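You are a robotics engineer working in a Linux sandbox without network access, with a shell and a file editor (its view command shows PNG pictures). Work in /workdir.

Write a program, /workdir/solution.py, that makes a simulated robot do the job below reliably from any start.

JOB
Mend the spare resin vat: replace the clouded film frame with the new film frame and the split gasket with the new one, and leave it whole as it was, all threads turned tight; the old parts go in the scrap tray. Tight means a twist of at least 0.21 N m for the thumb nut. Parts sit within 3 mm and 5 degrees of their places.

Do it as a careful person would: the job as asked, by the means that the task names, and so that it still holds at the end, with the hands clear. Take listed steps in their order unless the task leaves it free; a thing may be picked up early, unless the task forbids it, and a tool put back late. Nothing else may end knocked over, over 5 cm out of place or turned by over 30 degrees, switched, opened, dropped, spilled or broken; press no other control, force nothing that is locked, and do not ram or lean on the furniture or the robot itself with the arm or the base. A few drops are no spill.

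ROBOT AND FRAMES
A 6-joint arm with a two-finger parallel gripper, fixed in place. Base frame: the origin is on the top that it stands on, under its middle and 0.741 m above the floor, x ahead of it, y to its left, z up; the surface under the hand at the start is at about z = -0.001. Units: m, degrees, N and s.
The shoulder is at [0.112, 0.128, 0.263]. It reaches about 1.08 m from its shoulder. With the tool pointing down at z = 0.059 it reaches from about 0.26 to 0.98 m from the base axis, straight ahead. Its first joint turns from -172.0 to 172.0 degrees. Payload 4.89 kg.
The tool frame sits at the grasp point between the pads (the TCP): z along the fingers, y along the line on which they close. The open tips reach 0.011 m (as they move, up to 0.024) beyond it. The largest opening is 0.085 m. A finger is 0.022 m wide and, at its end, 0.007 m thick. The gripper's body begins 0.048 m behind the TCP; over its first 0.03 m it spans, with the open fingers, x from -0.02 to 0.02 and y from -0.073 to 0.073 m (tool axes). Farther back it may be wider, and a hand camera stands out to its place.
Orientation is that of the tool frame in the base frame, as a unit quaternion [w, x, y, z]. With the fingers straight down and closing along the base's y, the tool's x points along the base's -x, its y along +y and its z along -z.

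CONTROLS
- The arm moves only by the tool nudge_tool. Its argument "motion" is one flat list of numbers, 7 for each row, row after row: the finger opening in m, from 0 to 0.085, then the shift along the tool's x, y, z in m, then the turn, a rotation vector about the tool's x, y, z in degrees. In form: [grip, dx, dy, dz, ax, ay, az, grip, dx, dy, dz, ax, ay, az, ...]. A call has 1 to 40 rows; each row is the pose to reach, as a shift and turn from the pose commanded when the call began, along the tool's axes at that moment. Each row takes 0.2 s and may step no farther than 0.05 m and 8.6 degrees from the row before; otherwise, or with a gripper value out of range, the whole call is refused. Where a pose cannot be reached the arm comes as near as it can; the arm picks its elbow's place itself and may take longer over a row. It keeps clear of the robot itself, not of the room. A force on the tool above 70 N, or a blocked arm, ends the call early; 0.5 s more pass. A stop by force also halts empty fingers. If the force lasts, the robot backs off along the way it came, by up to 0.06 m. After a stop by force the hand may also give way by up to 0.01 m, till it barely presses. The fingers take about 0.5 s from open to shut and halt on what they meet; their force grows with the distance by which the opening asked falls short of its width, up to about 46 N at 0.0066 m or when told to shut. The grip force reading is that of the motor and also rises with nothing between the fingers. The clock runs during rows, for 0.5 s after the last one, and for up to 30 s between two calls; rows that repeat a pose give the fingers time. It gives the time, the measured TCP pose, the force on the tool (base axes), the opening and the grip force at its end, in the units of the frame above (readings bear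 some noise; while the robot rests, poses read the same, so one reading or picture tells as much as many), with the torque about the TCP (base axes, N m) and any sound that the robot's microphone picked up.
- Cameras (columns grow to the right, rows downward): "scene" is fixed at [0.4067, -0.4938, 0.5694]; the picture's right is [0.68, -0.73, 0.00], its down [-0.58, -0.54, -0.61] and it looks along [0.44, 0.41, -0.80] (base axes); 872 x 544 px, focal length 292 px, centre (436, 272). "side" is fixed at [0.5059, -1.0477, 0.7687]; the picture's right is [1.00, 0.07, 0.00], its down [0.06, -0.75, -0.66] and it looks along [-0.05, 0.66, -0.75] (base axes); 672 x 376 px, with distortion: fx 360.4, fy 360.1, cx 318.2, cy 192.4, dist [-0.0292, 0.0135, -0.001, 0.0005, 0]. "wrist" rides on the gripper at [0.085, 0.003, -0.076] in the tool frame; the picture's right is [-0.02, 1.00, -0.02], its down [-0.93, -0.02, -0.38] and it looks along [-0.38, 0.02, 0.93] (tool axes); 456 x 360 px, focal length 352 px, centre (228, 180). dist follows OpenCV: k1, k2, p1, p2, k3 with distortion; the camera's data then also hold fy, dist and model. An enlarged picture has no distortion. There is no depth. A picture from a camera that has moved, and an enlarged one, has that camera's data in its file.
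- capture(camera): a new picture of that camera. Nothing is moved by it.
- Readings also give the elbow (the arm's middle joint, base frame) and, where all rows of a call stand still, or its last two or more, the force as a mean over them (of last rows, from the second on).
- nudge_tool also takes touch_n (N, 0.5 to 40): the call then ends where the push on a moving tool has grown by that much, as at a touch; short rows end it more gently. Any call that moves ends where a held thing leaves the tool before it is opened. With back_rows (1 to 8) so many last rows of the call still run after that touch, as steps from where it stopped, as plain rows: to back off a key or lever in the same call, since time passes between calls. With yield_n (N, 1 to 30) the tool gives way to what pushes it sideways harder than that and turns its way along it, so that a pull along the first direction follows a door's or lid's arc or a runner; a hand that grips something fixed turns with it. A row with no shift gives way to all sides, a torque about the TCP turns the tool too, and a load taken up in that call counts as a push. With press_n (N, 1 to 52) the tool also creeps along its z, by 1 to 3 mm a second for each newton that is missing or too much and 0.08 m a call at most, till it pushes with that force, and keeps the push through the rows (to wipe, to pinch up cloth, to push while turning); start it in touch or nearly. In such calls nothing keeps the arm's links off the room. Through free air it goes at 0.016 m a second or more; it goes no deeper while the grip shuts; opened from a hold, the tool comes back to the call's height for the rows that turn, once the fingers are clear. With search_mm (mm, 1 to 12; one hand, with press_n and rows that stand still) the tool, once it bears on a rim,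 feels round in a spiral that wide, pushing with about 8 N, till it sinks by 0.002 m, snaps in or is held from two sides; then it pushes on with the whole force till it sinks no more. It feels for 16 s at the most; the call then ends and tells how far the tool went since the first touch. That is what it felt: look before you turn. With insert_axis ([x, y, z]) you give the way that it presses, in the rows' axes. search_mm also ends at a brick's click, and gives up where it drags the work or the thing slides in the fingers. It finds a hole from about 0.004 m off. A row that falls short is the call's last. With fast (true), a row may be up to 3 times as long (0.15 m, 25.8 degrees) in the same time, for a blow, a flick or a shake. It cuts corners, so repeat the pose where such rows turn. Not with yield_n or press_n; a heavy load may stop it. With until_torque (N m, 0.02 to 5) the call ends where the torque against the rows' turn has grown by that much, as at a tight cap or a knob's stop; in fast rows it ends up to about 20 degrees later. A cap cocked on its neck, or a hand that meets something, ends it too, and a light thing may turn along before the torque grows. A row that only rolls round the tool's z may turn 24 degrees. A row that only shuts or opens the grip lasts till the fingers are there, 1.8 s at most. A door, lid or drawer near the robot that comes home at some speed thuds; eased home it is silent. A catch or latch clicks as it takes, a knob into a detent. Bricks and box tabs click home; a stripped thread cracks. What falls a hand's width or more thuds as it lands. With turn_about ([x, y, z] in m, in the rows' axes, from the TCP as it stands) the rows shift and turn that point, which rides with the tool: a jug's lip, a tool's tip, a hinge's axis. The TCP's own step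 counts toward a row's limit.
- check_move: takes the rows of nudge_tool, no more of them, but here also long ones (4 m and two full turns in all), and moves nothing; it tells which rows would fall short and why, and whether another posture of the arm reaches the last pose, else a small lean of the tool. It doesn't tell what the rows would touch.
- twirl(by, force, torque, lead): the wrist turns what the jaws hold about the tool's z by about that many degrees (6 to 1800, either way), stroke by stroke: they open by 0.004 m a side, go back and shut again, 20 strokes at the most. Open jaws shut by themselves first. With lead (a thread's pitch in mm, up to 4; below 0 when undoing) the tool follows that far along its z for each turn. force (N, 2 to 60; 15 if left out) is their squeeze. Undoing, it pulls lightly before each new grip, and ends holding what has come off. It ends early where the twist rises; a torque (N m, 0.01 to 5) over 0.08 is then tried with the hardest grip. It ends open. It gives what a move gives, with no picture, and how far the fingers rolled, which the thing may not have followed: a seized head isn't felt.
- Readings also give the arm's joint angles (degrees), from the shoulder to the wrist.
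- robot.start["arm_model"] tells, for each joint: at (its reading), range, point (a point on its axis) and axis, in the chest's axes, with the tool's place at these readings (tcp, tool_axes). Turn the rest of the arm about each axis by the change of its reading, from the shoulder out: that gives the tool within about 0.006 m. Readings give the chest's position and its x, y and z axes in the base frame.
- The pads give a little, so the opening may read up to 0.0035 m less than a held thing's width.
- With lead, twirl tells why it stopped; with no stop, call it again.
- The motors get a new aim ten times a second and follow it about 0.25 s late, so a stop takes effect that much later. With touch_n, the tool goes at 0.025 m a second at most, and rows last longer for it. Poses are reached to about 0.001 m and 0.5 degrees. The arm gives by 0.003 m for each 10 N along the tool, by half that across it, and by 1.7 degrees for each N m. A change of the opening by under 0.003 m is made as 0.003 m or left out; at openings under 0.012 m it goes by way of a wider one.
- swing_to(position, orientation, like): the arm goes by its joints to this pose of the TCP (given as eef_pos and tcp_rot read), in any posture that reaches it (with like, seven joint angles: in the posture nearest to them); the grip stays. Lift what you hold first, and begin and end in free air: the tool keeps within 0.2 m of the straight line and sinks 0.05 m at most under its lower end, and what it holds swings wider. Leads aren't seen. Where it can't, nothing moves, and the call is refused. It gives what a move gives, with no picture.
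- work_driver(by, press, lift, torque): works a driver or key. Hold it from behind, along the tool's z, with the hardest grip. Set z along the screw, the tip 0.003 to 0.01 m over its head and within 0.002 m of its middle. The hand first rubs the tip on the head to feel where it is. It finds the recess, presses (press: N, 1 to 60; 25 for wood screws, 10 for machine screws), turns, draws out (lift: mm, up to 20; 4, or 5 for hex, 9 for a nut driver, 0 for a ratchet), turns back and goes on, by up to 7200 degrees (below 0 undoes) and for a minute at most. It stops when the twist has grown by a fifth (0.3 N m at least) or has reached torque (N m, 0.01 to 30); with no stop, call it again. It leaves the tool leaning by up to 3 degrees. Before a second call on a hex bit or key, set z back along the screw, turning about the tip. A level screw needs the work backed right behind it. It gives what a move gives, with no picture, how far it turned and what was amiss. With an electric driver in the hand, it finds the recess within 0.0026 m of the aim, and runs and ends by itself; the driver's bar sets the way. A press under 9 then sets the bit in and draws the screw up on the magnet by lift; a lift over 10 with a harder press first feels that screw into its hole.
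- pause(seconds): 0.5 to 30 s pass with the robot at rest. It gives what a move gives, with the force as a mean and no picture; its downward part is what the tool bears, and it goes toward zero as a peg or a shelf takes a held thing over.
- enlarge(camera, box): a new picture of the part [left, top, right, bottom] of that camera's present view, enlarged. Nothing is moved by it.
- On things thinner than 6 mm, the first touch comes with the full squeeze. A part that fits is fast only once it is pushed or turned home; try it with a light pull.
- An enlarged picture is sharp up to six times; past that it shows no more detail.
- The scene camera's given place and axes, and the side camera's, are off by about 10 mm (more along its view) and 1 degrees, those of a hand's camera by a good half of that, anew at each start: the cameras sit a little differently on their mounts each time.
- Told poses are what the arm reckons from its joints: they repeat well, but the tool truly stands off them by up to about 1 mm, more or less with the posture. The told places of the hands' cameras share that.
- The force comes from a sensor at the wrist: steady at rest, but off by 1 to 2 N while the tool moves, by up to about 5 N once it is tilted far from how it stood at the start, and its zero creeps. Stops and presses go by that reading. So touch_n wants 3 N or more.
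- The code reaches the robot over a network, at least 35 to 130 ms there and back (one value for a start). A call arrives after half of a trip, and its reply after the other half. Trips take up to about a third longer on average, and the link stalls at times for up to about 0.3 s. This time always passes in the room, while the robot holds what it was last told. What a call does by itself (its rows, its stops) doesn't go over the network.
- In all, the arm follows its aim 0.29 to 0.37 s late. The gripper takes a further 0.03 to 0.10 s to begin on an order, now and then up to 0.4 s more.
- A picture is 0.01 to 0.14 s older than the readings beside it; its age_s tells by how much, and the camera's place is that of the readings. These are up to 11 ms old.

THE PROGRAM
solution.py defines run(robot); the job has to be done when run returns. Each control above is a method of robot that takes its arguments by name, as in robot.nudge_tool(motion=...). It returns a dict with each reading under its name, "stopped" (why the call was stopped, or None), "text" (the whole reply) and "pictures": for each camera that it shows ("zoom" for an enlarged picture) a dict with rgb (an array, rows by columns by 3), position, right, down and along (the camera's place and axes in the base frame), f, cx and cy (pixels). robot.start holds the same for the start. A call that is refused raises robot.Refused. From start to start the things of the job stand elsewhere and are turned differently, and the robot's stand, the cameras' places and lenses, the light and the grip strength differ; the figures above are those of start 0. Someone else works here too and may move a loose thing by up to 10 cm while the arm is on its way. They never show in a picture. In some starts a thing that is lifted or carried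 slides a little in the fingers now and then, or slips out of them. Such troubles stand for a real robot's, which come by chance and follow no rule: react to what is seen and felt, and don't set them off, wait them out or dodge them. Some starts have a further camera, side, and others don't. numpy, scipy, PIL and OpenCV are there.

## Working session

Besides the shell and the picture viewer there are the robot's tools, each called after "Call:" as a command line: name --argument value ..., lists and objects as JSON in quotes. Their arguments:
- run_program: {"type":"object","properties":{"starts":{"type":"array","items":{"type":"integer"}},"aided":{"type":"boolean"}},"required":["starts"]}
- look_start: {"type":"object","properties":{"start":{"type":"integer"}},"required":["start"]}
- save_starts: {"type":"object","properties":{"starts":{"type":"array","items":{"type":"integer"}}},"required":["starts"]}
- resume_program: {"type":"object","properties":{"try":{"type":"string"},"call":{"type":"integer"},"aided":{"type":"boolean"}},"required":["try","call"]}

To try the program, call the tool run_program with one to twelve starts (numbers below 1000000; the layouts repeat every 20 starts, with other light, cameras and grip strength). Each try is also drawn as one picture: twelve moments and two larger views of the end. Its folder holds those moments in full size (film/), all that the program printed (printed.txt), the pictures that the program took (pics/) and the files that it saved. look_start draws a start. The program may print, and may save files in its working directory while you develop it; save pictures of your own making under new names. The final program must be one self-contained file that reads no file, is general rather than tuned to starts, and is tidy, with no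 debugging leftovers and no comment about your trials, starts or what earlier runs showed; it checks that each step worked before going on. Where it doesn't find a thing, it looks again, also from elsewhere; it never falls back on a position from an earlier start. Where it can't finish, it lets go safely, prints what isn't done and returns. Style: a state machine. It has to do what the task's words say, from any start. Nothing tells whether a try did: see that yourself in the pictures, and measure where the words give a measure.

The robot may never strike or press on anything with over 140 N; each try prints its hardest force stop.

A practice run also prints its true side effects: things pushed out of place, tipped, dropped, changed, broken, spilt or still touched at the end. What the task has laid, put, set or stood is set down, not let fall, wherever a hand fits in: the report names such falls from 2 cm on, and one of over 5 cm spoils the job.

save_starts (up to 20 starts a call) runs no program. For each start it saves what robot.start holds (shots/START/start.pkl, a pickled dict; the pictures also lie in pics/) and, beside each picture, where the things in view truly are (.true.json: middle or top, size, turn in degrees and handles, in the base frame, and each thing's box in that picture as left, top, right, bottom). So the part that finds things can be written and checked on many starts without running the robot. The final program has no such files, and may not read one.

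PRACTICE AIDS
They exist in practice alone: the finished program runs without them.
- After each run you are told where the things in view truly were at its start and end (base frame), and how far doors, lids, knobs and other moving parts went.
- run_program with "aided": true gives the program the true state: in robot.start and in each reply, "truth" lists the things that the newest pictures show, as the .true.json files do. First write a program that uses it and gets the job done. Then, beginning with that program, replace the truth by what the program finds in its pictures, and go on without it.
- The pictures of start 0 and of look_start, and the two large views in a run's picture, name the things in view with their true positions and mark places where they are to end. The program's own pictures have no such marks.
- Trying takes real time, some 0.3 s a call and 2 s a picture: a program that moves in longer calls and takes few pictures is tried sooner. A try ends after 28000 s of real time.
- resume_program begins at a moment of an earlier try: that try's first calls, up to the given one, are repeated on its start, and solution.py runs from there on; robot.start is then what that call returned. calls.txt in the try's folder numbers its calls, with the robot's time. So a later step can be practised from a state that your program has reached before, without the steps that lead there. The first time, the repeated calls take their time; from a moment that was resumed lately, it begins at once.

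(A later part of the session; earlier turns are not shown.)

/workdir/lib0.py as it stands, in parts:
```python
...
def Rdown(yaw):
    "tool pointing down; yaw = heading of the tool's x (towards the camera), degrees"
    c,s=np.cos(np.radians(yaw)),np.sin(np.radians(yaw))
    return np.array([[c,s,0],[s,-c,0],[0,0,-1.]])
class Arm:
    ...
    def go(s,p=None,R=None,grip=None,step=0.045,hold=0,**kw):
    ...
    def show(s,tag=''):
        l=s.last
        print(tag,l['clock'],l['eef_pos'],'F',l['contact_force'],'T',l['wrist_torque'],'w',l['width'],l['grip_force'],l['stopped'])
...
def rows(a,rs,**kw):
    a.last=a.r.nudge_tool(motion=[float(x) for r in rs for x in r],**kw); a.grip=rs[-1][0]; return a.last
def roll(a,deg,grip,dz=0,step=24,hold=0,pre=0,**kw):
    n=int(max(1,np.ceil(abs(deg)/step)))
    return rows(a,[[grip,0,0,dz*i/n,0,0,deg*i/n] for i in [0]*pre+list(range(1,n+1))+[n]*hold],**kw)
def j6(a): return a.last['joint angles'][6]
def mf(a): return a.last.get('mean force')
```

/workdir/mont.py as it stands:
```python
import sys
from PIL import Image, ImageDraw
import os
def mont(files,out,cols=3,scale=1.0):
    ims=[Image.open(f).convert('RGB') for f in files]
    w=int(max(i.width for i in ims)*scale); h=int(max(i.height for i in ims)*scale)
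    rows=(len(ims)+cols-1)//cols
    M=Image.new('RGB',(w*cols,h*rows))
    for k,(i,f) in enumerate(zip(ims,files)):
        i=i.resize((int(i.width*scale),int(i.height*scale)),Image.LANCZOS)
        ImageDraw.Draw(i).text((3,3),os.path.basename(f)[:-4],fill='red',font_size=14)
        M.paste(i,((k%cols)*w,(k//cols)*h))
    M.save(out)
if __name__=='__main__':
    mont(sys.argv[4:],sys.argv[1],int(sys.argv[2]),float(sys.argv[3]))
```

```bash
cd /workdir; cut -c1-170 runs/005_start10/printed.txt
```

```text
at cover 3.1 [0.5895, 0.1546, 0.0785] F [-0.1, -0.1, 0.3] T [0.0, -0.01, 0.02] w 0.0353 0.1 None
gripped 4.3 [0.5892, 0.1544, 0.0784] F [0.0, -0.1, 0.4] T [-0.01, -0.02, -0.01] w 0.0137 43.6 None
lifted 6.4 [0.5892, 0.1553, 0.11] F [0.0, 0.2, -1.2] T [-0.01, 0.0, 0.0] w 0.0137 43.6 None
[-0.19, 0.35, -1.07]
down 11.2 [0.5006, 0.3405, 0.0354] F [-0.3, 0.5, 0.2] T [-0.07, -0.05, 0.01] w 0.0133 44.0 stopped in row 5: the force on the tool changed by as much as was asked; the co
at nut 17.5 [0.5197, 0.0991, 0.0769] F [0.0, 0.2, 0.3] T [-0.03, 0.0, 0.02] w 0.0403 0.0 None
[0.23, 0.29, 0.23]
j6 168.0 20.1 [0.5201, 0.0989, 0.0771] F [-0.1, 0.4, 0.1] T [-0.06, -0.02, 0.01] w 0.0364 0.0 None
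closed 21.2 [0.5199, 0.0993, 0.0771] F [-0.4, -0.2, 0.6] T [0.03, 0.01, -0.07] w 0.0252 43.8 None
small 162.1 22.5 [0.52, 0.0994, 0.0771] F [-0.1, 0.1, 0.6] T [-0.07, 0.05, -0.05] w 0.0245 43.8 None
small 155.8 23.9 [0.52, 0.0995, 0.0771] F [-0.1, -0.6, 1.2] T [-0.12, 0.03, -0.01] w 0.0245 44.1 None
small 149.8 25.2 [0.5199, 0.0995, 0.0771] F [-0.4, 0.2, 0.4] T [0.15, 0.02, -0.03] w 0.0245 44.1 None
small 144.1 26.6 [0.5199, 0.0996, 0.0771] F [0.5, -0.5, 0.4] T [0.25, 0.14, -0.06] w 0.0245 44.3 None
0 turned -168.1 [0.2, 0.13, -0.08] 30.5 [0.52, 0.099, 0.0781] F [0.0, 0.1, 0.0] T [-0.04, -0.01, 0.02] w 0.0241 43.3 None
  pulled [0.9, 0.15, -6.06] 32.0 [0.52, 0.099, 0.0781] F [0.5, -0.1, -6.5] T [-0.03, -0.02, 0.04] w 0.0241 43.8 None
[('vat carrier', [0.589, 0.155, 0.028], 39.0, 0), ('thumb nut', [0.519, 0.099, 0.057], 7.0, 0), ('thumb nut', [0.659, 0.211, 0.056], -10.0, 0)]
  back 37.2 [0.52, 0.099, 0.0785] F [0.1, 0.5, 0.1] T [-0.07, 0.02, 0.01] w 0.036 0.0 None
  closed 20.851036548614502 38.4 [0.5199, 0.0993, 0.0786] F [-0.6, 2.0, 0.3] T [-0.01, 0.0, 0.0] w 0.0259 43.8 None
1 turned -168.4 [-1.14, 0.02, 2.73] 42.3 [0.5198, 0.0989, 0.0796] F [-1.5, 0.4, 3.1] T [0.0, -0.02, -0.02] w 0.0259 43.7 None
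  pulled [0.15, -0.02, -2.7] 43.9 [0.5198, 0.0989, 0.0796] F [0.0, 0.0, -2.8] T [0.0, -0.06, 0.04] w 0.0259 44.1 None
[('vat carrier', [0.589, 0.155, 0.028], 39.0, 0), ('thumb nut', [0.519, 0.099, 0.057], -17.0, 0), ('thumb nut', [0.659, 0.211, 0.056], -10.0, 0)]
  back 49.0 [0.5198, 0.1, 0.0787] F [0.1, 0.0, 0.2] T [0.01, 0.04, 0.01] w 0.036 0.0 None
  closed 17.74493098258972 50.2 [0.5198, 0.0997, 0.0789] F [0.0, 0.4, 0.4] T [0.06, 0.06, 0.0] w 0.0245 43.5 None
2 turned -168.4 [-0.21, 0.55, 0.09] 54.3 [0.5198, 0.099, 0.0797] F [0.3, 0.8, 0.0] T [0.02, 0.02, 0.01] w 0.0241 43.7 None
  pulled [0.85, 0.17, -5.88] 55.9 [0.5198, 0.099, 0.0797] F [0.5, 0.1, -6.5] T [0.02, -0.03, 0.01] w 0.0241 44.0 None
[('vat carrier', [0.589, 0.155, 0.028], 39.0, 0), ('thumb nut', [0.519, 0.099, 0.058], -39.0, 0), ('thumb nut', [0.659, 0.211, 0.056], -10.0, 0)]
  back 61.2 [0.52, 0.0987, 0.0795] F [0.0, -0.1, 0.1] T [-0.01, 0.02, 0.0] w 0.036 0.1 None
  closed 18.88796067237854 62.3 [0.5199, 0.0994, 0.0796] F [-0.1, -0.1, 0.3] T [-0.01, -0.01, -0.01] w 0.0259 44.0 None
3 turned -168.2 [0.07, 0.17, 0.11] 66.4 [0.5197, 0.0992, 0.0804] F [0.3, 0.6, 0.0] T [0.04, 0.01, -0.01] w 0.0259 44.6 None
  pulled [0.92, 0.13, -5.8] 68.0 [0.5197, 0.0992, 0.0804] F [0.4, 0.2, -6.3] T [0.01, -0.04, 0.01] w 0.0259 43.9 None
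[('vat carrier', [0.589, 0.155, 0.028], 39.0, 0), ('thumb nut', [0.519, 0.1, 0.059], -63.0, 0), ('thumb nut', [0.659, 0.211, 0.056], -10.0, 0)]
  back 73.2 [0.52, 0.0999, 0.0802] F [0.2, 0.0, 0.2] T [0.0, 0.04, -0.01] w 0.0356 0.0 None
  closed 17.07615375518799 74.3 [0.52, 0.0997, 0.0804] F [0.2, -0.3, 0.2] T [0.02, 0.04, -0.02] w 0.0245 43.9 None
4 turned -168.2 [0.41, 0.18, 0.3] 78.5 [0.52, 0.0989, 0.081] F [0.2, 0.9, 0.3] T [-0.05, -0.01, 0.01] w 0.0241 43.8 None
  pulled [1.01, 0.51, -5.62] 80.0 [0.52, 0.0989, 0.0811] F [0.4, 0.7, -6.2] T [-0.08, -0.03, 0.02] w 0.0241 44.2 None
[('vat carrier', [0.589, 0.155, 0.028], 39.0, 0), ('thumb nut', [0.519, 0.1, 0.06], -84.0, 0), ('thumb nut', [0.659, 0.211, 0.056], -10.0, 0)]
  back 85.2 [0.52, 0.0994, 0.0809] F [0.1, 0.2, 0.8] T [-0.04, 0.03, -0.01] w 0.036 0.0 None
  closed 18.51513171195984 86.3 [0.52, 0.0994, 0.081] F [0.3, 0.0, 0.9] T [-0.02, 0.05, 0.0] w 0.0259 44.2 None
5 turned -168.0 [0.44, -0.21, 0.39] 90.5 [0.52, 0.0992, 0.0822] F [-0.1, 0.4, 0.4] T [0.03, -0.04, -0.01] w 0.0259 43.5 None
  pulled [0.97, -0.06, -5.57] 92.0 [0.52, 0.0992, 0.0822] F [0.7, -0.1, -6.2] T [0.04, 0.01, 0.02] w 0.0259 43.9 None
[('vat carrier', [0.589, 0.155, 0.028], 39.0, 0), ('thumb nut', [0.519, 0.1, 0.061], -109.0, 0), ('thumb nut', [0.659, 0.211, 0.056], -10.0, 0)]
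  back 97.0 [0.5201, 0.099, 0.0821] F [-0.2, -0.1, 0.4] T [0.01, -0.01, -0.01] w 0.0356 0.0 None
  closed 17.655608654022217 98.1 [0.5199, 0.0996, 0.0821] F [-0.4, -0.2, 0.6] T [0.04, 0.04, -0.02] w 0.0245 44.2 None
6 turned -168.3 [0.32, -0.2, 0.18] 102.1 [0.5199, 0.0993, 0.0827] F [0.2, 0.6, 0.3] T [-0.01, 0.01, -0.01] w 0.0245 44.0 None
  pulled [0.99, 0.11, -5.65] 103.6 [0.5199, 0.0993, 0.0827] F [0.7, 0.1, -6.0] T [0.02, 0.01, 0.0] w 0.0245 43.7 None
[('vat carrier', [0.589, 0.155, 0.028], 39.0, 0), ('thumb nut', [0.519, 0.099, 0.062], -130.0, 0), ('thumb nut', [0.659, 0.211, 0.056], -10.0, 0)]
  back 108.8 [0.5201, 0.0997, 0.0825] F [-0.3, 0.0, 0.0] T [-0.02, -0.02, -0.02] w 0.036 0.1 None
  closed 18.500901699066162 109.9 [0.52, 0.0996, 0.0826] F [0.0, 0.2, 0.7] T [-0.01, -0.01, -0.01] w 0.0259 43.9 None
7 turned -168.2 [0.11, -0.05, 0.28] 114.0 [0.5198, 0.0994, 0.0836] F [0.1, 0.0, 0.1] T [-0.02, 0.04, 0.01] w 0.0259 43.5 None
  pulled [-0.07, 0.22, -0.08] 115.6 [0.52, 0.0992, 0.0856] F [0.0, 0.1, -0.3] T [0.0, 0.02, -0.02] w 0.0259 43.5 None
[('vat carrier', [0.589, 0.155, 0.028], 39.0, 0), ('thumb nut', [0.519, 0.1, 0.065], -153.0, 0), ('thumb nut', [0.659, 0.211, 0.056], -10.0, 0)]
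up 118.5 [0.5203, 0.0991, 0.1054] F [0.1, 0.3, -0.4] T [-0.05, 0.02, 0.01] w 0.0259 44.0 None
[('vat carrier', [0.589, 0.155, 0.028], 39.0, 0), ('thumb nut', [0.519, 0.1, 0.084], -153.0, 0), ('thumb nut', [0.659, 0.211, 0.056], -10.0, 0)]
```

```bash
cd /workdir; cat >> lib0.py <<'EOF'
def tr(r,*names): print('   TRUTH',[(t['name'],t.get('centre'),t['yaw'],t.get('tilt')) for t in r['truth'] if t['name'] in names])
def unscrew(a,robot):
    roll(a,168-j6(a),0.036)
    for k in range(16):
        t=time.time()
        rows(a,[[0.0,0,0,0,0,0,0]])
        d=-168-j6(a)
        roll(a,d,0.0,dz=d/360*0.001,hold=2)
        a.show(f'{k} turned {j6(a)} {mf(a)}')
        rows(a,[[0,0,0,-0.002,0,0,0]]*2)
        f=mf(a)[2]
        if f>-1: break
        d=168-j6(a); n=int(np.ceil(d/24))
        try: rows(a,[[0.036,0,0,0.002,0,0,0]]+[[0.036,0,0,0.002,0,0,d*i/5] for i in range(1,6)],fast=True)
        except robot.Refused as e:
            print(e)
            rows(a,[[0.036,0,0,0.002,0,0,0]]+[[0.036,0,0,0.002,0,0,d*i/n] for i in range(1,n+1)])
        a.show(f'  back {j6(a)} {time.time()-t}')
def look(a,robot,pt,yaw,dist,tilt=0,zoom=None):
    R=Rdown(yaw)@Rot.from_euler('y',tilt,degrees=True).as_matrix()
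    cam=np.array([0.085,0.003,-0.076]); al=np.array([-0.38,0.02,0.93])
    a.go(np.array(pt)-R@(cam+al*dist),R,hold=1)
    return robot.enlarge(camera='wrist',box=zoom) if zoom else robot.capture(camera='wrist')
EOF
cat lib0.py > solution.py; cat >> solution.py <<'EOF'
def run(robot):
    a=Arm(robot); a.grip=0
    R=Rdown(39+180)
    roll(a,-43-j6(a),0)
    a.go([0.62,0.33,0.11],R)
    a.go([0.62,0.33,0.034],R)
    a.go([0.62,0.33,0.02],R,step=0.002,touch_n=4); a.show('down')
    a.go(grip=0.04)
    a.go([0.62,0.33,0.12],R)
    a.go([0.659,0.211,0.12],R)
    a.go([0.659,0.211,0.077],R)
    unscrew(a,robot)
    a.go(a.p+[0,0,0.03],step=0.005)
    roll(a,-43-j6(a),0)
    a.go([0.63,0.39,0.11],R)
    a.go([0.63,0.39,0.034],R)
    a.go([0.63,0.39,0.02],R,step=0.002,touch_n=4); a.show('down')
    a.go(grip=0.04)
    a.go([0.63,0.39,0.12],R)
    c=np.array([0.589,0.155,0]); u=np.array([np.cos(np.radians(39)),np.sin(np.radians(39)),0]); v=np.array([-u[1],u[0],0]); z=np.array([0,0,1.])
    a.grip=0.085
    tr(look(a,robot,c+0.03*z,39+90,0.25,22),'thumb nut','vat carrier')
    g=c+v*0.042
    a.go(g+z*0.1,R,0.024,hold=3); print(mf(a)); a.show('free')
    a.go(g+z*0.056,R,step=0.005,touch_n=5); a.show('at wall')
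    a.go(grip=0.0); a.show('gripped')
    robot.capture(camera='wrist')
    for k in range(6):
        rows(a,[[0,0,0,-0.002*i,0,0,0] for i in (1,2,3,4,5,5,5)]); a.show(f'lift {mf(a)}')
    tr(robot.capture(camera='wrist'),'vat body','vat carrier')
    robot.enlarge(camera='scene',box=[290,270,440,400])
    g2=np.array([0.841,0.317,0])+v*0.12
    a.go(g2+z*0.12,R)
    a.go(g2+z*0.05,R)
    a.go(g2+z*0.03,R,step=0.002,touch_n=6); a.show('down')
    a.go(grip=0.03)
    a.go(g2+z*0.12,R)
    a.grip=0.085
    tr(look(a,robot,g2-v*0.042+0.03*z,39+90,0.22,22),'vat body','vat carrier')
    tr(look(a,robot,c+0.02*z,39+90,0.22,22),'split gasket','vat carrier')
    look(a,robot,c+0.02*z,39+90,0.25,-20)
EOF
```

```text
(no output)
```

Call:
resume_program --try "005_start10" --call 65 --aided true

```text
start 10: the program crashed; ended at 139 s after 12 calls; force stops 0; side effects: spare vat nut1 is still touched; picture: runs/006_start10/film.png
truly, at the start (base frame, m): vat carrier middle [0.589, 0.155, 0.028], turned 39.0 degrees; new film frame middle [0.348, 0.106, 0.008], turned 25.0 degrees; new gasket middle [0.285, 0.242, 0.008], turned 25.0 degrees; vat body middle [0.589, 0.155, 0.03], turned 39.0 degrees; dust cover middle [0.589, 0.155, 0.054], turned 39.0 degrees; thumb nut middle [0.52, 0.099, 0.056], turned 39.0 degrees; thumb nut middle [0.659, 0.211, 0.056], turned -10.0 degrees; clouded film frame middle [0.589, 0.155, 0.019], turned 39.0 degrees; split gasket middle [0.589, 0.155, 0.022], turned 39.0 degrees; scrap tray top [0.841, 0.317, 0.002], turned 11.0 degrees
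truly, at the end (base frame, m): vat carrier middle [0.589, 0.155, 0.028], turned 39.0 degrees; new film frame middle [0.348, 0.106, 0.008], turned 25.0 degrees; new gasket middle [0.285, 0.242, 0.008], turned 25.0 degrees; vat body middle [0.589, 0.155, 0.03], turned 39.0 degrees; dust cover middle [0.501, 0.341, 0.011], turned 39.0 degrees; thumb nut middle [0.621, 0.331, 0.007], turned 82.0 degrees; thumb nut middle [0.658, 0.211, 0.057], turned -29.0 degrees; clouded film frame middle [0.589, 0.155, 0.019], turned 39.0 degrees; split gasket middle [0.589, 0.155, 0.022], turned 39.0 degrees; scrap tray top [0.841, 0.317, 0.002], turned 11.0 degrees; scrap tray middle [0.841, 0.317, 0.012], turned 11.0 degrees; leaflet middle [0.52, 0.593, 0.135], turned 15.0 degrees
down 125.6 [0.6204, 0.33, 0.0279] F [0.1, 0.2, 1.1] T [-0.03, 0.0, 0.01] w 0.0259 43.7 stopped in row 6: the force on the tool changed by as much as was asked; the commanded pose now lies on the row's line, as far along as the tool got
0 turned -168.2 [-1.82, -2.99, 0.95] 138.2 [0.6588, 0.2106, 0.0781] F [-0.2, -2.7, 0.6] T [-0.06, 0.01, -0.03] w 0.0245 43.5 None
Traceback (most recent call last):
  File "solution.py", line 69, in run
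    unscrew(a,robot)
    ~~~~~~~^^^^^^^^^
  File "solution.py", line 45, in unscrew
    f=mf(a)[2]
      ~~~~~^^^
TypeError: 'NoneType' object is not subscriptable
```

```bash
cd /workdir; D=$(ls -d runs/* | tail -1); cut -c1-170 $D/printed.txt; python3 mont.py tmp/a.png 3 1.3 $(ls $D/pics/*wrist.png $D/pics/*zoom.png | tail -7 | sort| grep -v 000_)
```

```text
down 125.6 [0.6204, 0.33, 0.0279] F [0.1, 0.2, 1.1] T [-0.03, 0.0, 0.01] w 0.0259 43.7 stopped in row 6: the force on the tool changed by as much as was asked; the comman
0 turned -168.2 [-1.82, -2.99, 0.95] 138.2 [0.6588, 0.2106, 0.0781] F [-0.2, -2.7, 0.6] T [-0.06, 0.01, -0.03] w 0.0245 43.5 None
Traceback (most recent call last):
  File "solution.py", line 69, in run
    unscrew(a,robot)
    ~~~~~~~^^^^^^^^^
  File "solution.py", line 45, in unscrew
    f=mf(a)[2]
      ~~~~~^^^
TypeError: 'NoneType' object is not subscriptablels: cannot access 'runs/006_start10/pics/*wrist.png': No such file or directory
```

View /workdir/tmp/a.png

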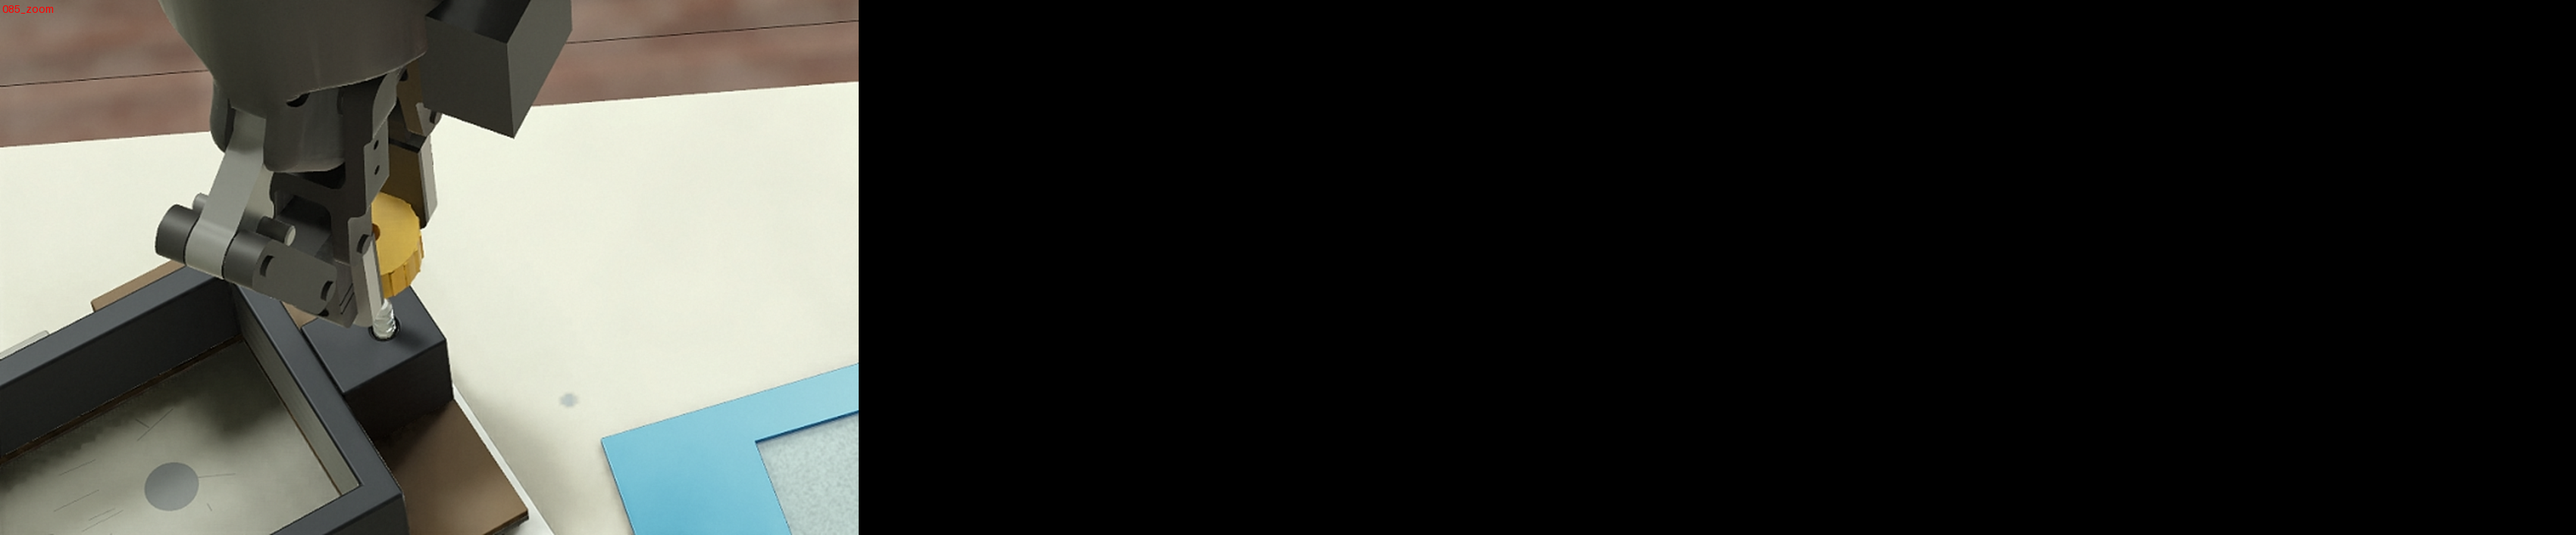

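```bash
cd /workdir; sed -i 's/\[\[0,0,0,-0.002,0,0,0\]\]\*2/[[0,0,0,-0.002,0,0,0]]*3/' lib0.py solution.py
```

```text
(no output)
```

Call:
resume_program --try "005_start10" --call 65 --aided true

```text
start 10: the program ran to its end; ended at 255 s after 74 calls; force stops 0; side effects: none; picture: runs/007_start10/film.png
truly, at the start (base frame, m): vat carrier middle [0.589, 0.155, 0.028], turned 39.0 degrees; new film frame middle [0.348, 0.106, 0.008], turned 25.0 degrees; new gasket middle [0.285, 0.242, 0.008], turned 25.0 degrees; vat body middle [0.589, 0.155, 0.03], turned 39.0 degrees; dust cover middle [0.589, 0.155, 0.054], turned 39.0 degrees; thumb nut middle [0.52, 0.099, 0.056], turned 39.0 degrees; thumb nut middle [0.659, 0.211, 0.056], turned -10.0 degrees; clouded film frame middle [0.589, 0.155, 0.019], turned 39.0 degrees; split gasket middle [0.589, 0.155, 0.022], turned 39.0 degrees; scrap tray top [0.841, 0.317, 0.002], turned 11.0 degrees
truly, at the end (base frame, m): vat carrier middle [0.589, 0.156, 0.028], turned 39.0 degrees; new film frame middle [0.348, 0.106, 0.008], turned 25.0 degrees; new gasket middle [0.285, 0.242, 0.008], turned 25.0 degrees; vat body middle [0.797, 0.377, 0.03], turned 40.0 degrees; dust cover middle [0.501, 0.341, 0.011], turned 39.0 degrees; thumb nut middle [0.621, 0.331, 0.007], turned 82.0 degrees; thumb nut middle [0.631, 0.39, 0.007], turned 60.0 degrees; clouded film frame middle [0.589, 0.156, 0.019], turned 39.0 degrees; split gasket middle [0.589, 0.156, 0.022], turned 39.0 degrees; scrap tray top [0.841, 0.317, 0.002], turned 11.0 degrees; scrap tray middle [0.841, 0.317, 0.012], turned 11.0 degrees; leaflet middle [0.52, 0.593, 0.135], turned 15.0 degrees
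moved
  back 168.3 14.073007822036743 186.2 [0.659, 0.2112, 0.0817] F [0.2, 0.2, 0.6] T [-0.03, 0.06, 0.0] w 0.036 0.1 None
5 turned -168.0 [-0.13, 0.86, 0.58] 191.4 [0.6589, 0.2111, 0.0826] F [0.0, 1.3, 0.7] T [-0.06, 0.0, 0.01] w 0.0259 44.0 None
row 2 steps farther than a row can; nothing moved
  back 167.8 12.49959659576416 196.6 [0.6594, 0.2112, 0.0825] F [0.4, 0.3, 0.5] T [-0.06, 0.07, 0.01] w 0.0356 0.0 None
6 turned -168.1 [-0.09, -0.18, 0.25] 201.7 [0.659, 0.211, 0.0837] F [0.0, 0.1, 0.3] T [-0.02, -0.01, 0.0] w 0.0245 44.4 None
down 211.7 [0.6299, 0.3896, 0.0276] F [0.1, 0.4, 1.2] T [-0.06, 0.02, 0.01] w 0.0245 43.8 stopped in row 7: the force on the tool changed by as much as was asked; the commanded pose now lies on the row's line, as far along as the tool got
   TRUTH [('vat carrier', [0.589, 0.156, 0.028], 39.0, 0), ('thumb nut', [0.621, 0.331, 0.007], 82.0, 0), ('thumb nut', [0.631, 0.39, 0.007], 60.0, 0)]
[0.17, 0.06, 0.65]
free 221.4 [0.5626, 0.1867, 0.0992] F [0.1, 0.0, 0.7] T [-0.01, 0.02, 0.0] w 0.0245 0.0 None
at wall 223.9 [0.5626, 0.1874, 0.0565] F [-0.2, 0.2, 0.6] T [-0.04, -0.01, 0.02] w 0.0245 0.1 None
gripped 225.1 [0.5625, 0.1874, 0.0566] F [-0.7, -0.4, 0.6] T [0.08, -0.06, -0.06] w 0.0086 43.5 None
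lift [0.18, -0.12, -3.66] 227.3 [0.5618, 0.1876, 0.0658] F [0.3, -0.3, -3.5] T [0.12, 0.13, -0.02] w 0.0086 43.9 None
lift [0.42, -0.27, -3.67] 229.4 [0.5621, 0.1878, 0.0761] F [0.4, -0.4, -3.7] T [0.1, 0.14, -0.03] w 0.0086 43.8 None
lift [-0.03, 0.21, -3.49] 231.6 [0.5628, 0.1878, 0.086] F [0.0, 0.1, -3.3] T [0.1, 0.11, -0.02] w 0.0086 43.6 None
lift [0.15, -0.14, -3.73] 233.7 [0.5625, 0.1881, 0.0956] F [0.3, 0.0, -4.0] T [0.11, 0.17, -0.01] w 0.0086 43.8 None
lift [0.04, 0.04, -3.86] 235.8 [0.5623, 0.188, 0.1063] F [0.1, 0.0, -3.8] T [0.11, 0.13, 0.0] w 0.0083 44.1 None
lift [0.22, 0.01, -3.63] 238.0 [0.5622, 0.188, 0.1163] F [0.2, 0.1, -3.7] T [0.09, 0.15, -0.02] w 0.0083 43.7 None
   TRUTH [('vat carrier', [0.589, 0.156, 0.028], 39.0, 0), ('vat body', [0.589, 0.156, 0.09], 39.0, 0)]
down 243.6 [0.7669, 0.4098, 0.057] F [0.2, -0.4, -1.3] T [0.15, 0.03, -0.02] w 0.0086 44.5 stopped in row 3: the force on the tool changed by as much as was asked; the commanded pose now lies on the row's line, as far along as the tool got
   TRUTH [('vat carrier', [0.589, 0.156, 0.028], 39.0, 0), ('vat body', [0.797, 0.377, 0.03], 40.0, 17)]
   TRUTH [('vat carrier', [0.589, 0.156, 0.028], 39.0, 0), ('split gasket', [0.589, 0.156, 0.022], 39.0, 0)]
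```

```bash
cd /workdir; D=$(ls -d runs/* | tail -1); cut -c1-170 $D/printed.txt; python3 mont.py tmp/a.png 3 1.3 $(ls $D/pics/*wrist.png | tail -6 | sort| grep -v 000_)
```

```text
down 125.6 [0.6206, 0.3301, 0.0279] F [0.3, 0.1, 1.0] T [0.0, 0.03, 0.0] w 0.0259 43.7 stopped in row 6: the force on the tool changed by as much as was asked; the comman
0 turned -168.4 [-0.27, -2.72, 0.46] 138.1 [0.6588, 0.2103, 0.0782] F [-0.2, -2.7, 0.4] T [0.13, 0.15, -0.03] w 0.0245 43.7 None
row 2 steps farther than a row can; nothing moved
  back 168.5 15.931228399276733 143.5 [0.6584, 0.2114, 0.0778] F [-0.2, 0.0, 0.2] T [-0.01, 0.0, -0.03] w 0.0364 0.0 None
1 turned -168.3 [0.76, -2.73, 0.53] 148.8 [0.6587, 0.2108, 0.0791] F [0.9, -2.9, 0.4] T [-0.03, 0.06, -0.03] w 0.0259 43.8 None
row 2 steps farther than a row can; nothing moved
  back 168.1 13.083983659744263 154.2 [0.6592, 0.2117, 0.0787] F [-0.3, 0.0, 0.6] T [-0.02, -0.03, 0.0] w 0.0356 0.0 None
2 turned -168.4 [1.08, -2.67, 0.8] 159.4 [0.6595, 0.2107, 0.08] F [0.7, -3.9, 1.5] T [0.01, 0.05, -0.02] w 0.0245 43.3 None
row 2 steps farther than a row can; nothing moved
  back 168.1 14.71963357925415 164.8 [0.659, 0.2114, 0.0798] F [0.4, 0.3, 0.7] T [-0.05, 0.07, -0.01] w 0.036 0.1 None
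3 turned -168.2 [0.44, 0.58, 0.29] 170.1 [0.6588, 0.211, 0.0808] F [0.3, 0.3, 0.2] T [-0.02, 0.03, -0.01] w 0.0259 43.9 None
row 2 steps farther than a row can; nothing moved
  back 168.3 12.786934614181519 175.5 [0.6591, 0.2112, 0.0805] F [0.2, 0.0, 0.4] T [-0.02, 0.06, -0.01] w 0.0356 0.0 None
4 turned -168.2 [0.58, 0.03, 0.78] 180.8 [0.6593, 0.2111, 0.0816] F [0.5, 1.0, 0.9] T [0.02, -0.01, 0.01] w 0.0241 43.6 None
row 2 steps farther than a row can; nothing moved
  back 168.3 14.073007822036743 186.2 [0.659, 0.2112, 0.0817] F [0.2, 0.2, 0.6] T [-0.03, 0.06, 0.0] w 0.036 0.1 None
5 turned -168.0 [-0.13, 0.86, 0.58] 191.4 [0.6589, 0.2111, 0.0826] F [0.0, 1.3, 0.7] T [-0.06, 0.0, 0.01] w 0.0259 44.0 None
row 2 steps farther than a row can; nothing moved
  back 167.8 12.49959659576416 196.6 [0.6594, 0.2112, 0.0825] F [0.4, 0.3, 0.5] T [-0.06, 0.07, 0.01] w 0.0356 0.0 None
6 turned -168.1 [-0.09, -0.18, 0.25] 201.7 [0.659, 0.211, 0.0837] F [0.0, 0.1, 0.3] T [-0.02, -0.01, 0.0] w 0.0245 44.4 None
down 211.7 [0.6299, 0.3896, 0.0276] F [0.1, 0.4, 1.2] T [-0.06, 0.02, 0.01] w 0.0245 43.8 stopped in row 7: the force on the tool changed by as much as was asked; the com
   TRUTH [('vat carrier', [0.589, 0.156, 0.028], 39.0, 0), ('thumb nut', [0.621, 0.331, 0.007], 82.0, 0), ('thumb nut', [0.631, 0.39, 0.007], 60.0, 0)]
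[0.17, 0.06, 0.65]
free 221.4 [0.5626, 0.1867, 0.0992] F [0.1, 0.0, 0.7] T [-0.01, 0.02, 0.0] w 0.0245 0.0 None
at wall 223.9 [0.5626, 0.1874, 0.0565] F [-0.2, 0.2, 0.6] T [-0.04, -0.01, 0.02] w 0.0245 0.1 None
gripped 225.1 [0.5625, 0.1874, 0.0566] F [-0.7, -0.4, 0.6] T [0.08, -0.06, -0.06] w 0.0086 43.5 None
lift [0.18, -0.12, -3.66] 227.3 [0.5618, 0.1876, 0.0658] F [0.3, -0.3, -3.5] T [0.12, 0.13, -0.02] w 0.0086 43.9 None
lift [0.42, -0.27, -3.67] 229.4 [0.5621, 0.1878, 0.0761] F [0.4, -0.4, -3.7] T [0.1, 0.14, -0.03] w 0.0086 43.8 None
lift [-0.03, 0.21, -3.49] 231.6 [0.5628, 0.1878, 0.086] F [0.0, 0.1, -3.3] T [0.1, 0.11, -0.02] w 0.0086 43.6 None
lift [0.15, -0.14, -3.73] 233.7 [0.5625, 0.1881, 0.0956] F [0.3, 0.0, -4.0] T [0.11, 0.17, -0.01] w 0.0086 43.8 None
lift [0.04, 0.04, -3.86] 235.8 [0.5623, 0.188, 0.1063] F [0.1, 0.0, -3.8] T [0.11, 0.13, 0.0] w 0.0083 44.1 None
lift [0.22, 0.01, -3.63] 238.0 [0.5622, 0.188, 0.1163] F [0.2, 0.1, -3.7] T [0.09, 0.15, -0.02] w 0.0083 43.7 None
   TRUTH [('vat carrier', [0.589, 0.156, 0.028], 39.0, 0), ('vat body', [0.589, 0.156, 0.09], 39.0, 0)]
down 243.6 [0.7669, 0.4098, 0.057] F [0.2, -0.4, -1.3] T [0.15, 0.03, -0.02] w 0.0086 44.5 stopped in row 3: the force on the tool changed by as much as was asked; the co
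   TRUTH [('vat carrier', [0.589, 0.156, 0.028], 39.0, 0), ('vat body', [0.797, 0.377, 0.03], 40.0, 17)]
   TRUTH [('vat carrier', [0.589, 0.156, 0.028], 39.0, 0), ('split gasket', [0.589, 0.156, 0.022], 39.0, 0)]
```

View /workdir/tmp/a.png

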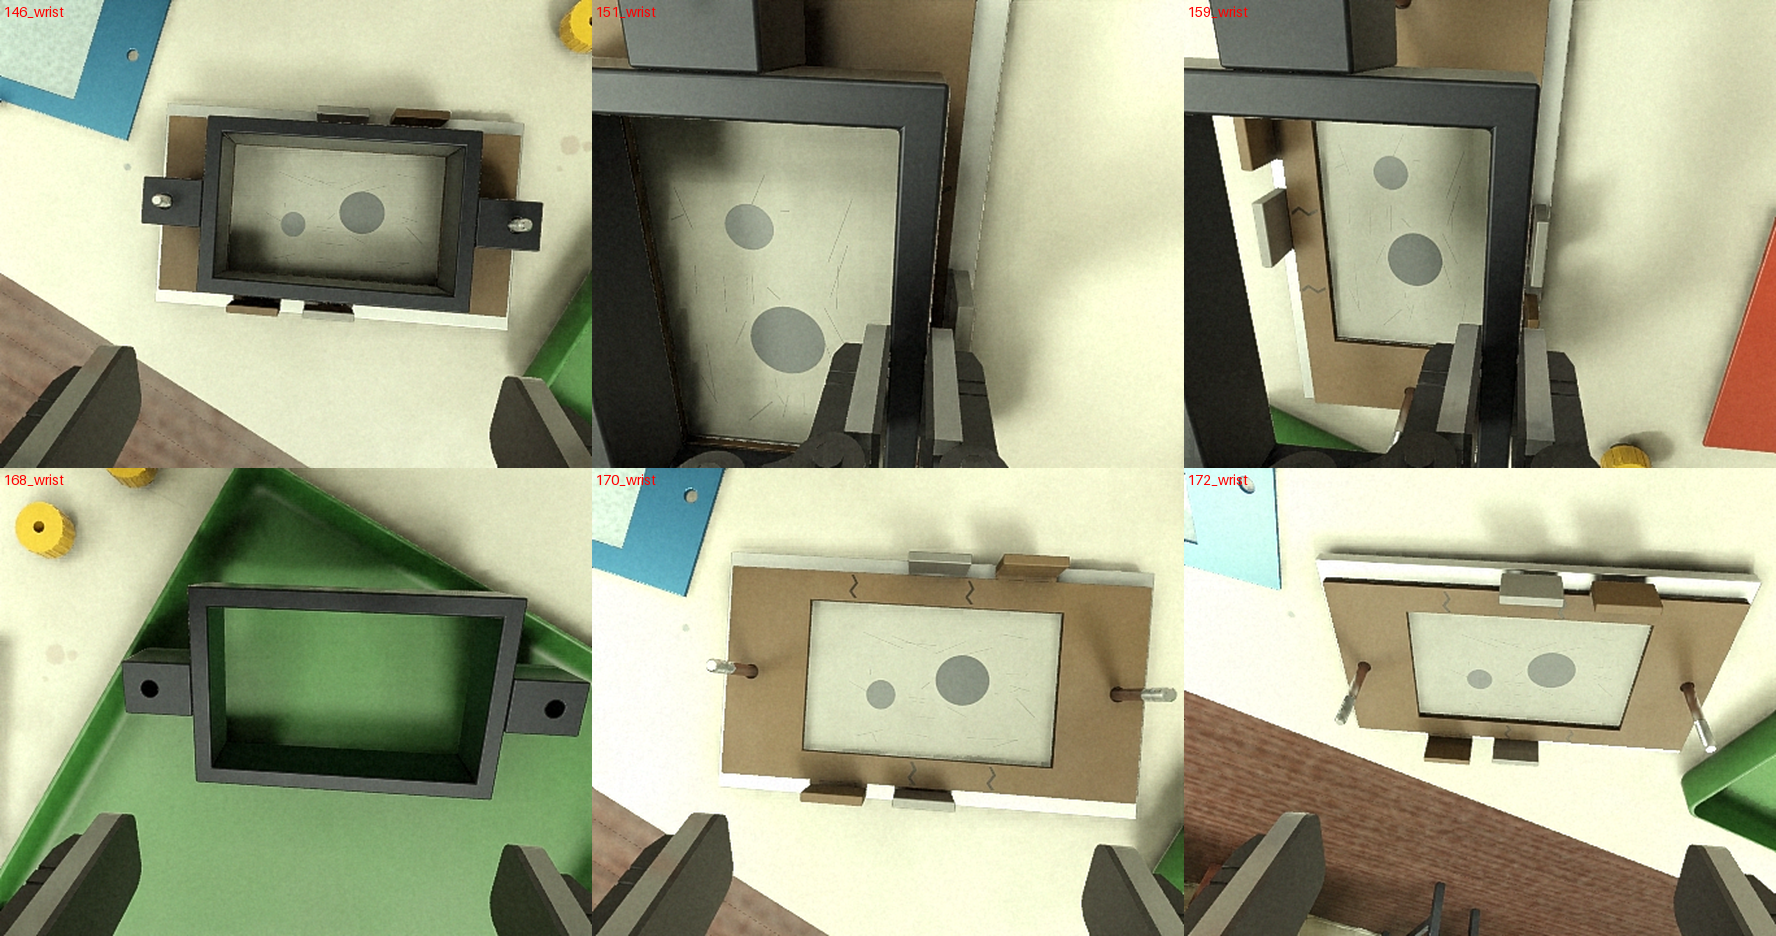

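```bash
cd /workdir; tail -22 runs/007_start10/calls.txt | tr '\n' ';'; cat lib0.py > solution.py; cat >> solution.py <<'EOF'
def run(robot):
    a=Arm(robot)
    R=Rdown(39+180)
    c=np.array([0.589,0.1555,0]); u=np.array([np.cos(np.radians(39)),np.sin(np.radians(39)),0]); v=np.array([-u[1],u[0],0]); z=np.array([0,0,1.])
    for name,off,zz,dy in (('split gasket',0.039,0.041,-0.06),('clouded film frame',0,0.038,0.06)):
        g=c+v*0.056+u*off
        a.go(g+z*0.12,R,0.02,hold=3); print(mf(a)); a.show('free')
        a.go(g+z*0.07,R)
        robot.capture(camera='wrist')
        a.go(g+z*zz,R,step=0.005,touch_n=5); a.show('at tab')
        a.go(grip=0.0); a.show('gripped')
        for k in range(2):
            rows(a,[[0,0,0,-0.002*i,0,0,0] for i in (1,2,3,4,5,5,5)]); a.show(f'lift {mf(a)}')
        if off:
          for ax in ([1,0],[0,1]):
            for sg in (1,-1):
                d=np.array(ax)*sg*0.001
                for k in range(3):
                    rows(a,[[0,*d,0,0,0,0]]*3); print(ax,sg,np.round(R.T@(a.p-g)*1000,1),np.round(R.T@mf(a),1),a.last['wrist_torque'])
                rows(a,[[0,*(-3*d),0,0,0,0]])
        rows(a,[[0,0,0,-0.005*i,0,0,0] for i in (1,2,3,4,5,6,7,8,8,8)]); a.show(f'lift {mf(a)}')
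        tr(robot.capture(camera='wrist'),name)
        R2=Rdown(191); v2=np.array([-np.sin(np.radians(11)),np.cos(np.radians(11)),0])
        g2=np.array([0.841,0.317,0])+v2*(-0.075+0.056) if off else np.array([0.42,-0.0,0])
        if not off: g2=np.array([0.841,0.317,0])+v2*(-0.075+0.056)
        a.go(g2+z*0.12,R2)
        a.go(g2+z*0.06,R2)
        a.go(g2+z*0.02,R2,step=0.003,touch_n=3); a.show('down')
        a.go(grip=0.02)
        a.go(g2+z*0.12,R2)
        a.grip=0.085
        tr(look(a,robot,c+0.02*z,39+90,0.22,22),'split gasket','vat carrier')
    look(a,robot,c+0.02*z,39+90,0.25,-20)
    look(a,robot,c+0.04*z+u*0.089,39+90,0.25,-20,[171,135,285,225])
    # weigh the carrier by one stud
    g=c-u*0.089
    a.go(g+z*0.12,R,0.02,hold=3); print(mf(a))
    robot.capture(camera='wrist')
    a.go(g+z*0.06,R,step=0.005,touch_n=5)
    a.go(grip=0.0); a.show('stud')
    for k in range(3):
        rows(a,[[0,0,0,-0.002*i,0,0,0] for i in (1,2,2,2)]); a.show(f'lift {mf(a)}')
    rows(a,[[0,0,0,0.002*i,0,0,0] for i in (1,2,3,4,5,6)])
    a.go(grip=0.02)
    a.go(g+z*0.12,R)
EOF
```

```text
112 223.9 s nudge_tool;113 225.1 s nudge_tool;114 225.2 s capture;115 227.3 s nudge_tool;116 229.4 s nudge_tool;117 231.6 s nudge_tool;118 233.7 s nudge_tool;119 235.8 s nudge_tool;120 238.0 s nudge_tool;121 238.1 s capture;122 238.2 s enlarge;123 241.2 s nudge_tool;124 242.4 s nudge_tool;125 243.6 s nudge_tool;126 245.7 s nudge_tool;127 246.8 s nudge_tool;128 250.1 s nudge_tool;129 250.2 s capture;130 252.6 s nudge_tool;131 252.7 s capture;132 254.8 s nudge_tool;133 254.9 s capture;
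```

Call:
resume_program --try "007_start10" --call 139 --aided true

```text
refused: call: 1 to 133 in that try
```

```bash
cd /workdir; D=$(ls -d runs/* | tail -1); cut -c1-150 $D/printed.txt | head -32; python3 mont.py tmp/a.png 3 1.3 $(ls $D/pics/*wrist.png $D/pics/*zoom.png | sort | tail -9)
```

```text
down 125.6 [0.6206, 0.3301, 0.0279] F [0.3, 0.1, 1.0] T [0.0, 0.03, 0.0] w 0.0259 43.7 stopped in row 6: the force on the tool changed by as much as w
0 turned -168.4 [-0.27, -2.72, 0.46] 138.1 [0.6588, 0.2103, 0.0782] F [-0.2, -2.7, 0.4] T [0.13, 0.15, -0.03] w 0.0245 43.7 None
row 2 steps farther than a row can; nothing moved
  back 168.5 15.931228399276733 143.5 [0.6584, 0.2114, 0.0778] F [-0.2, 0.0, 0.2] T [-0.01, 0.0, -0.03] w 0.0364 0.0 None
1 turned -168.3 [0.76, -2.73, 0.53] 148.8 [0.6587, 0.2108, 0.0791] F [0.9, -2.9, 0.4] T [-0.03, 0.06, -0.03] w 0.0259 43.8 None
row 2 steps farther than a row can; nothing moved
  back 168.1 13.083983659744263 154.2 [0.6592, 0.2117, 0.0787] F [-0.3, 0.0, 0.6] T [-0.02, -0.03, 0.0] w 0.0356 0.0 None
2 turned -168.4 [1.08, -2.67, 0.8] 159.4 [0.6595, 0.2107, 0.08] F [0.7, -3.9, 1.5] T [0.01, 0.05, -0.02] w 0.0245 43.3 None
row 2 steps farther than a row can; nothing moved
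  back 168.1 14.71963357925415 164.8 [0.659, 0.2114, 0.0798] F [0.4, 0.3, 0.7] T [-0.05, 0.07, -0.01] w 0.036 0.1 None
3 turned -168.2 [0.44, 0.58, 0.29] 170.1 [0.6588, 0.211, 0.0808] F [0.3, 0.3, 0.2] T [-0.02, 0.03, -0.01] w 0.0259 43.9 None
row 2 steps farther than a row can; nothing moved
  back 168.3 12.786934614181519 175.5 [0.6591, 0.2112, 0.0805] F [0.2, 0.0, 0.4] T [-0.02, 0.06, -0.01] w 0.0356 0.0 None
4 turned -168.2 [0.58, 0.03, 0.78] 180.8 [0.6593, 0.2111, 0.0816] F [0.5, 1.0, 0.9] T [0.02, -0.01, 0.01] w 0.0241 43.6 None
row 2 steps farther than a row can; nothing moved
  back 168.3 14.073007822036743 186.2 [0.659, 0.2112, 0.0817] F [0.2, 0.2, 0.6] T [-0.03, 0.06, 0.0] w 0.036 0.1 None
5 turned -168.0 [-0.13, 0.86, 0.58] 191.4 [0.6589, 0.2111, 0.0826] F [0.0, 1.3, 0.7] T [-0.06, 0.0, 0.01] w 0.0259 44.0 None
row 2 steps farther than a row can; nothing moved
  back 167.8 12.49959659576416 196.6 [0.6594, 0.2112, 0.0825] F [0.4, 0.3, 0.5] T [-0.06, 0.07, 0.01] w 0.0356 0.0 None
6 turned -168.1 [-0.09, -0.18, 0.25] 201.7 [0.659, 0.211, 0.0837] F [0.0, 0.1, 0.3] T [-0.02, -0.01, 0.0] w 0.0245 44.4 None
down 211.7 [0.6299, 0.3896, 0.0276] F [0.1, 0.4, 1.2] T [-0.06, 0.02, 0.01] w 0.0245 43.8 stopped in row 7: the force on the tool changed by as much a
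   TRUTH [('vat carrier', [0.589, 0.156, 0.028], 39.0, 0), ('thumb nut', [0.621, 0.331, 0.007], 82.0, 0), ('thumb nut', [0.631, 0.39, 0.007], 60.0, 0)
[0.17, 0.06, 0.65]
free 221.4 [0.5626, 0.1867, 0.0992] F [0.1, 0.0, 0.7] T [-0.01, 0.02, 0.0] w 0.0245 0.0 None
at wall 223.9 [0.5626, 0.1874, 0.0565] F [-0.2, 0.2, 0.6] T [-0.04, -0.01, 0.02] w 0.0245 0.1 None
gripped 225.1 [0.5625, 0.1874, 0.0566] F [-0.7, -0.4, 0.6] T [0.08, -0.06, -0.06] w 0.0086 43.5 None
lift [0.18, -0.12, -3.66] 227.3 [0.5618, 0.1876, 0.0658] F [0.3, -0.3, -3.5] T [0.12, 0.13, -0.02] w 0.0086 43.9 None
lift [0.42, -0.27, -3.67] 229.4 [0.5621, 0.1878, 0.0761] F [0.4, -0.4, -3.7] T [0.1, 0.14, -0.03] w 0.0086 43.8 None
lift [-0.03, 0.21, -3.49] 231.6 [0.5628, 0.1878, 0.086] F [0.0, 0.1, -3.3] T [0.1, 0.11, -0.02] w 0.0086 43.6 None
lift [0.15, -0.14, -3.73] 233.7 [0.5625, 0.1881, 0.0956] F [0.3, 0.0, -4.0] T [0.11, 0.17, -0.01] w 0.0086 43.8 None
lift [0.04, 0.04, -3.86] 235.8 [0.5623, 0.188, 0.1063] F [0.1, 0.0, -3.8] T [0.11, 0.13, 0.0] w 0.0083 44.1 None
lift [0.22, 0.01, -3.63] 238.0 [0.5622, 0.188, 0.1163] F [0.2, 0.1, -3.7] T [0.09, 0.15, -0.02] w 0.0083 43.7 None
```

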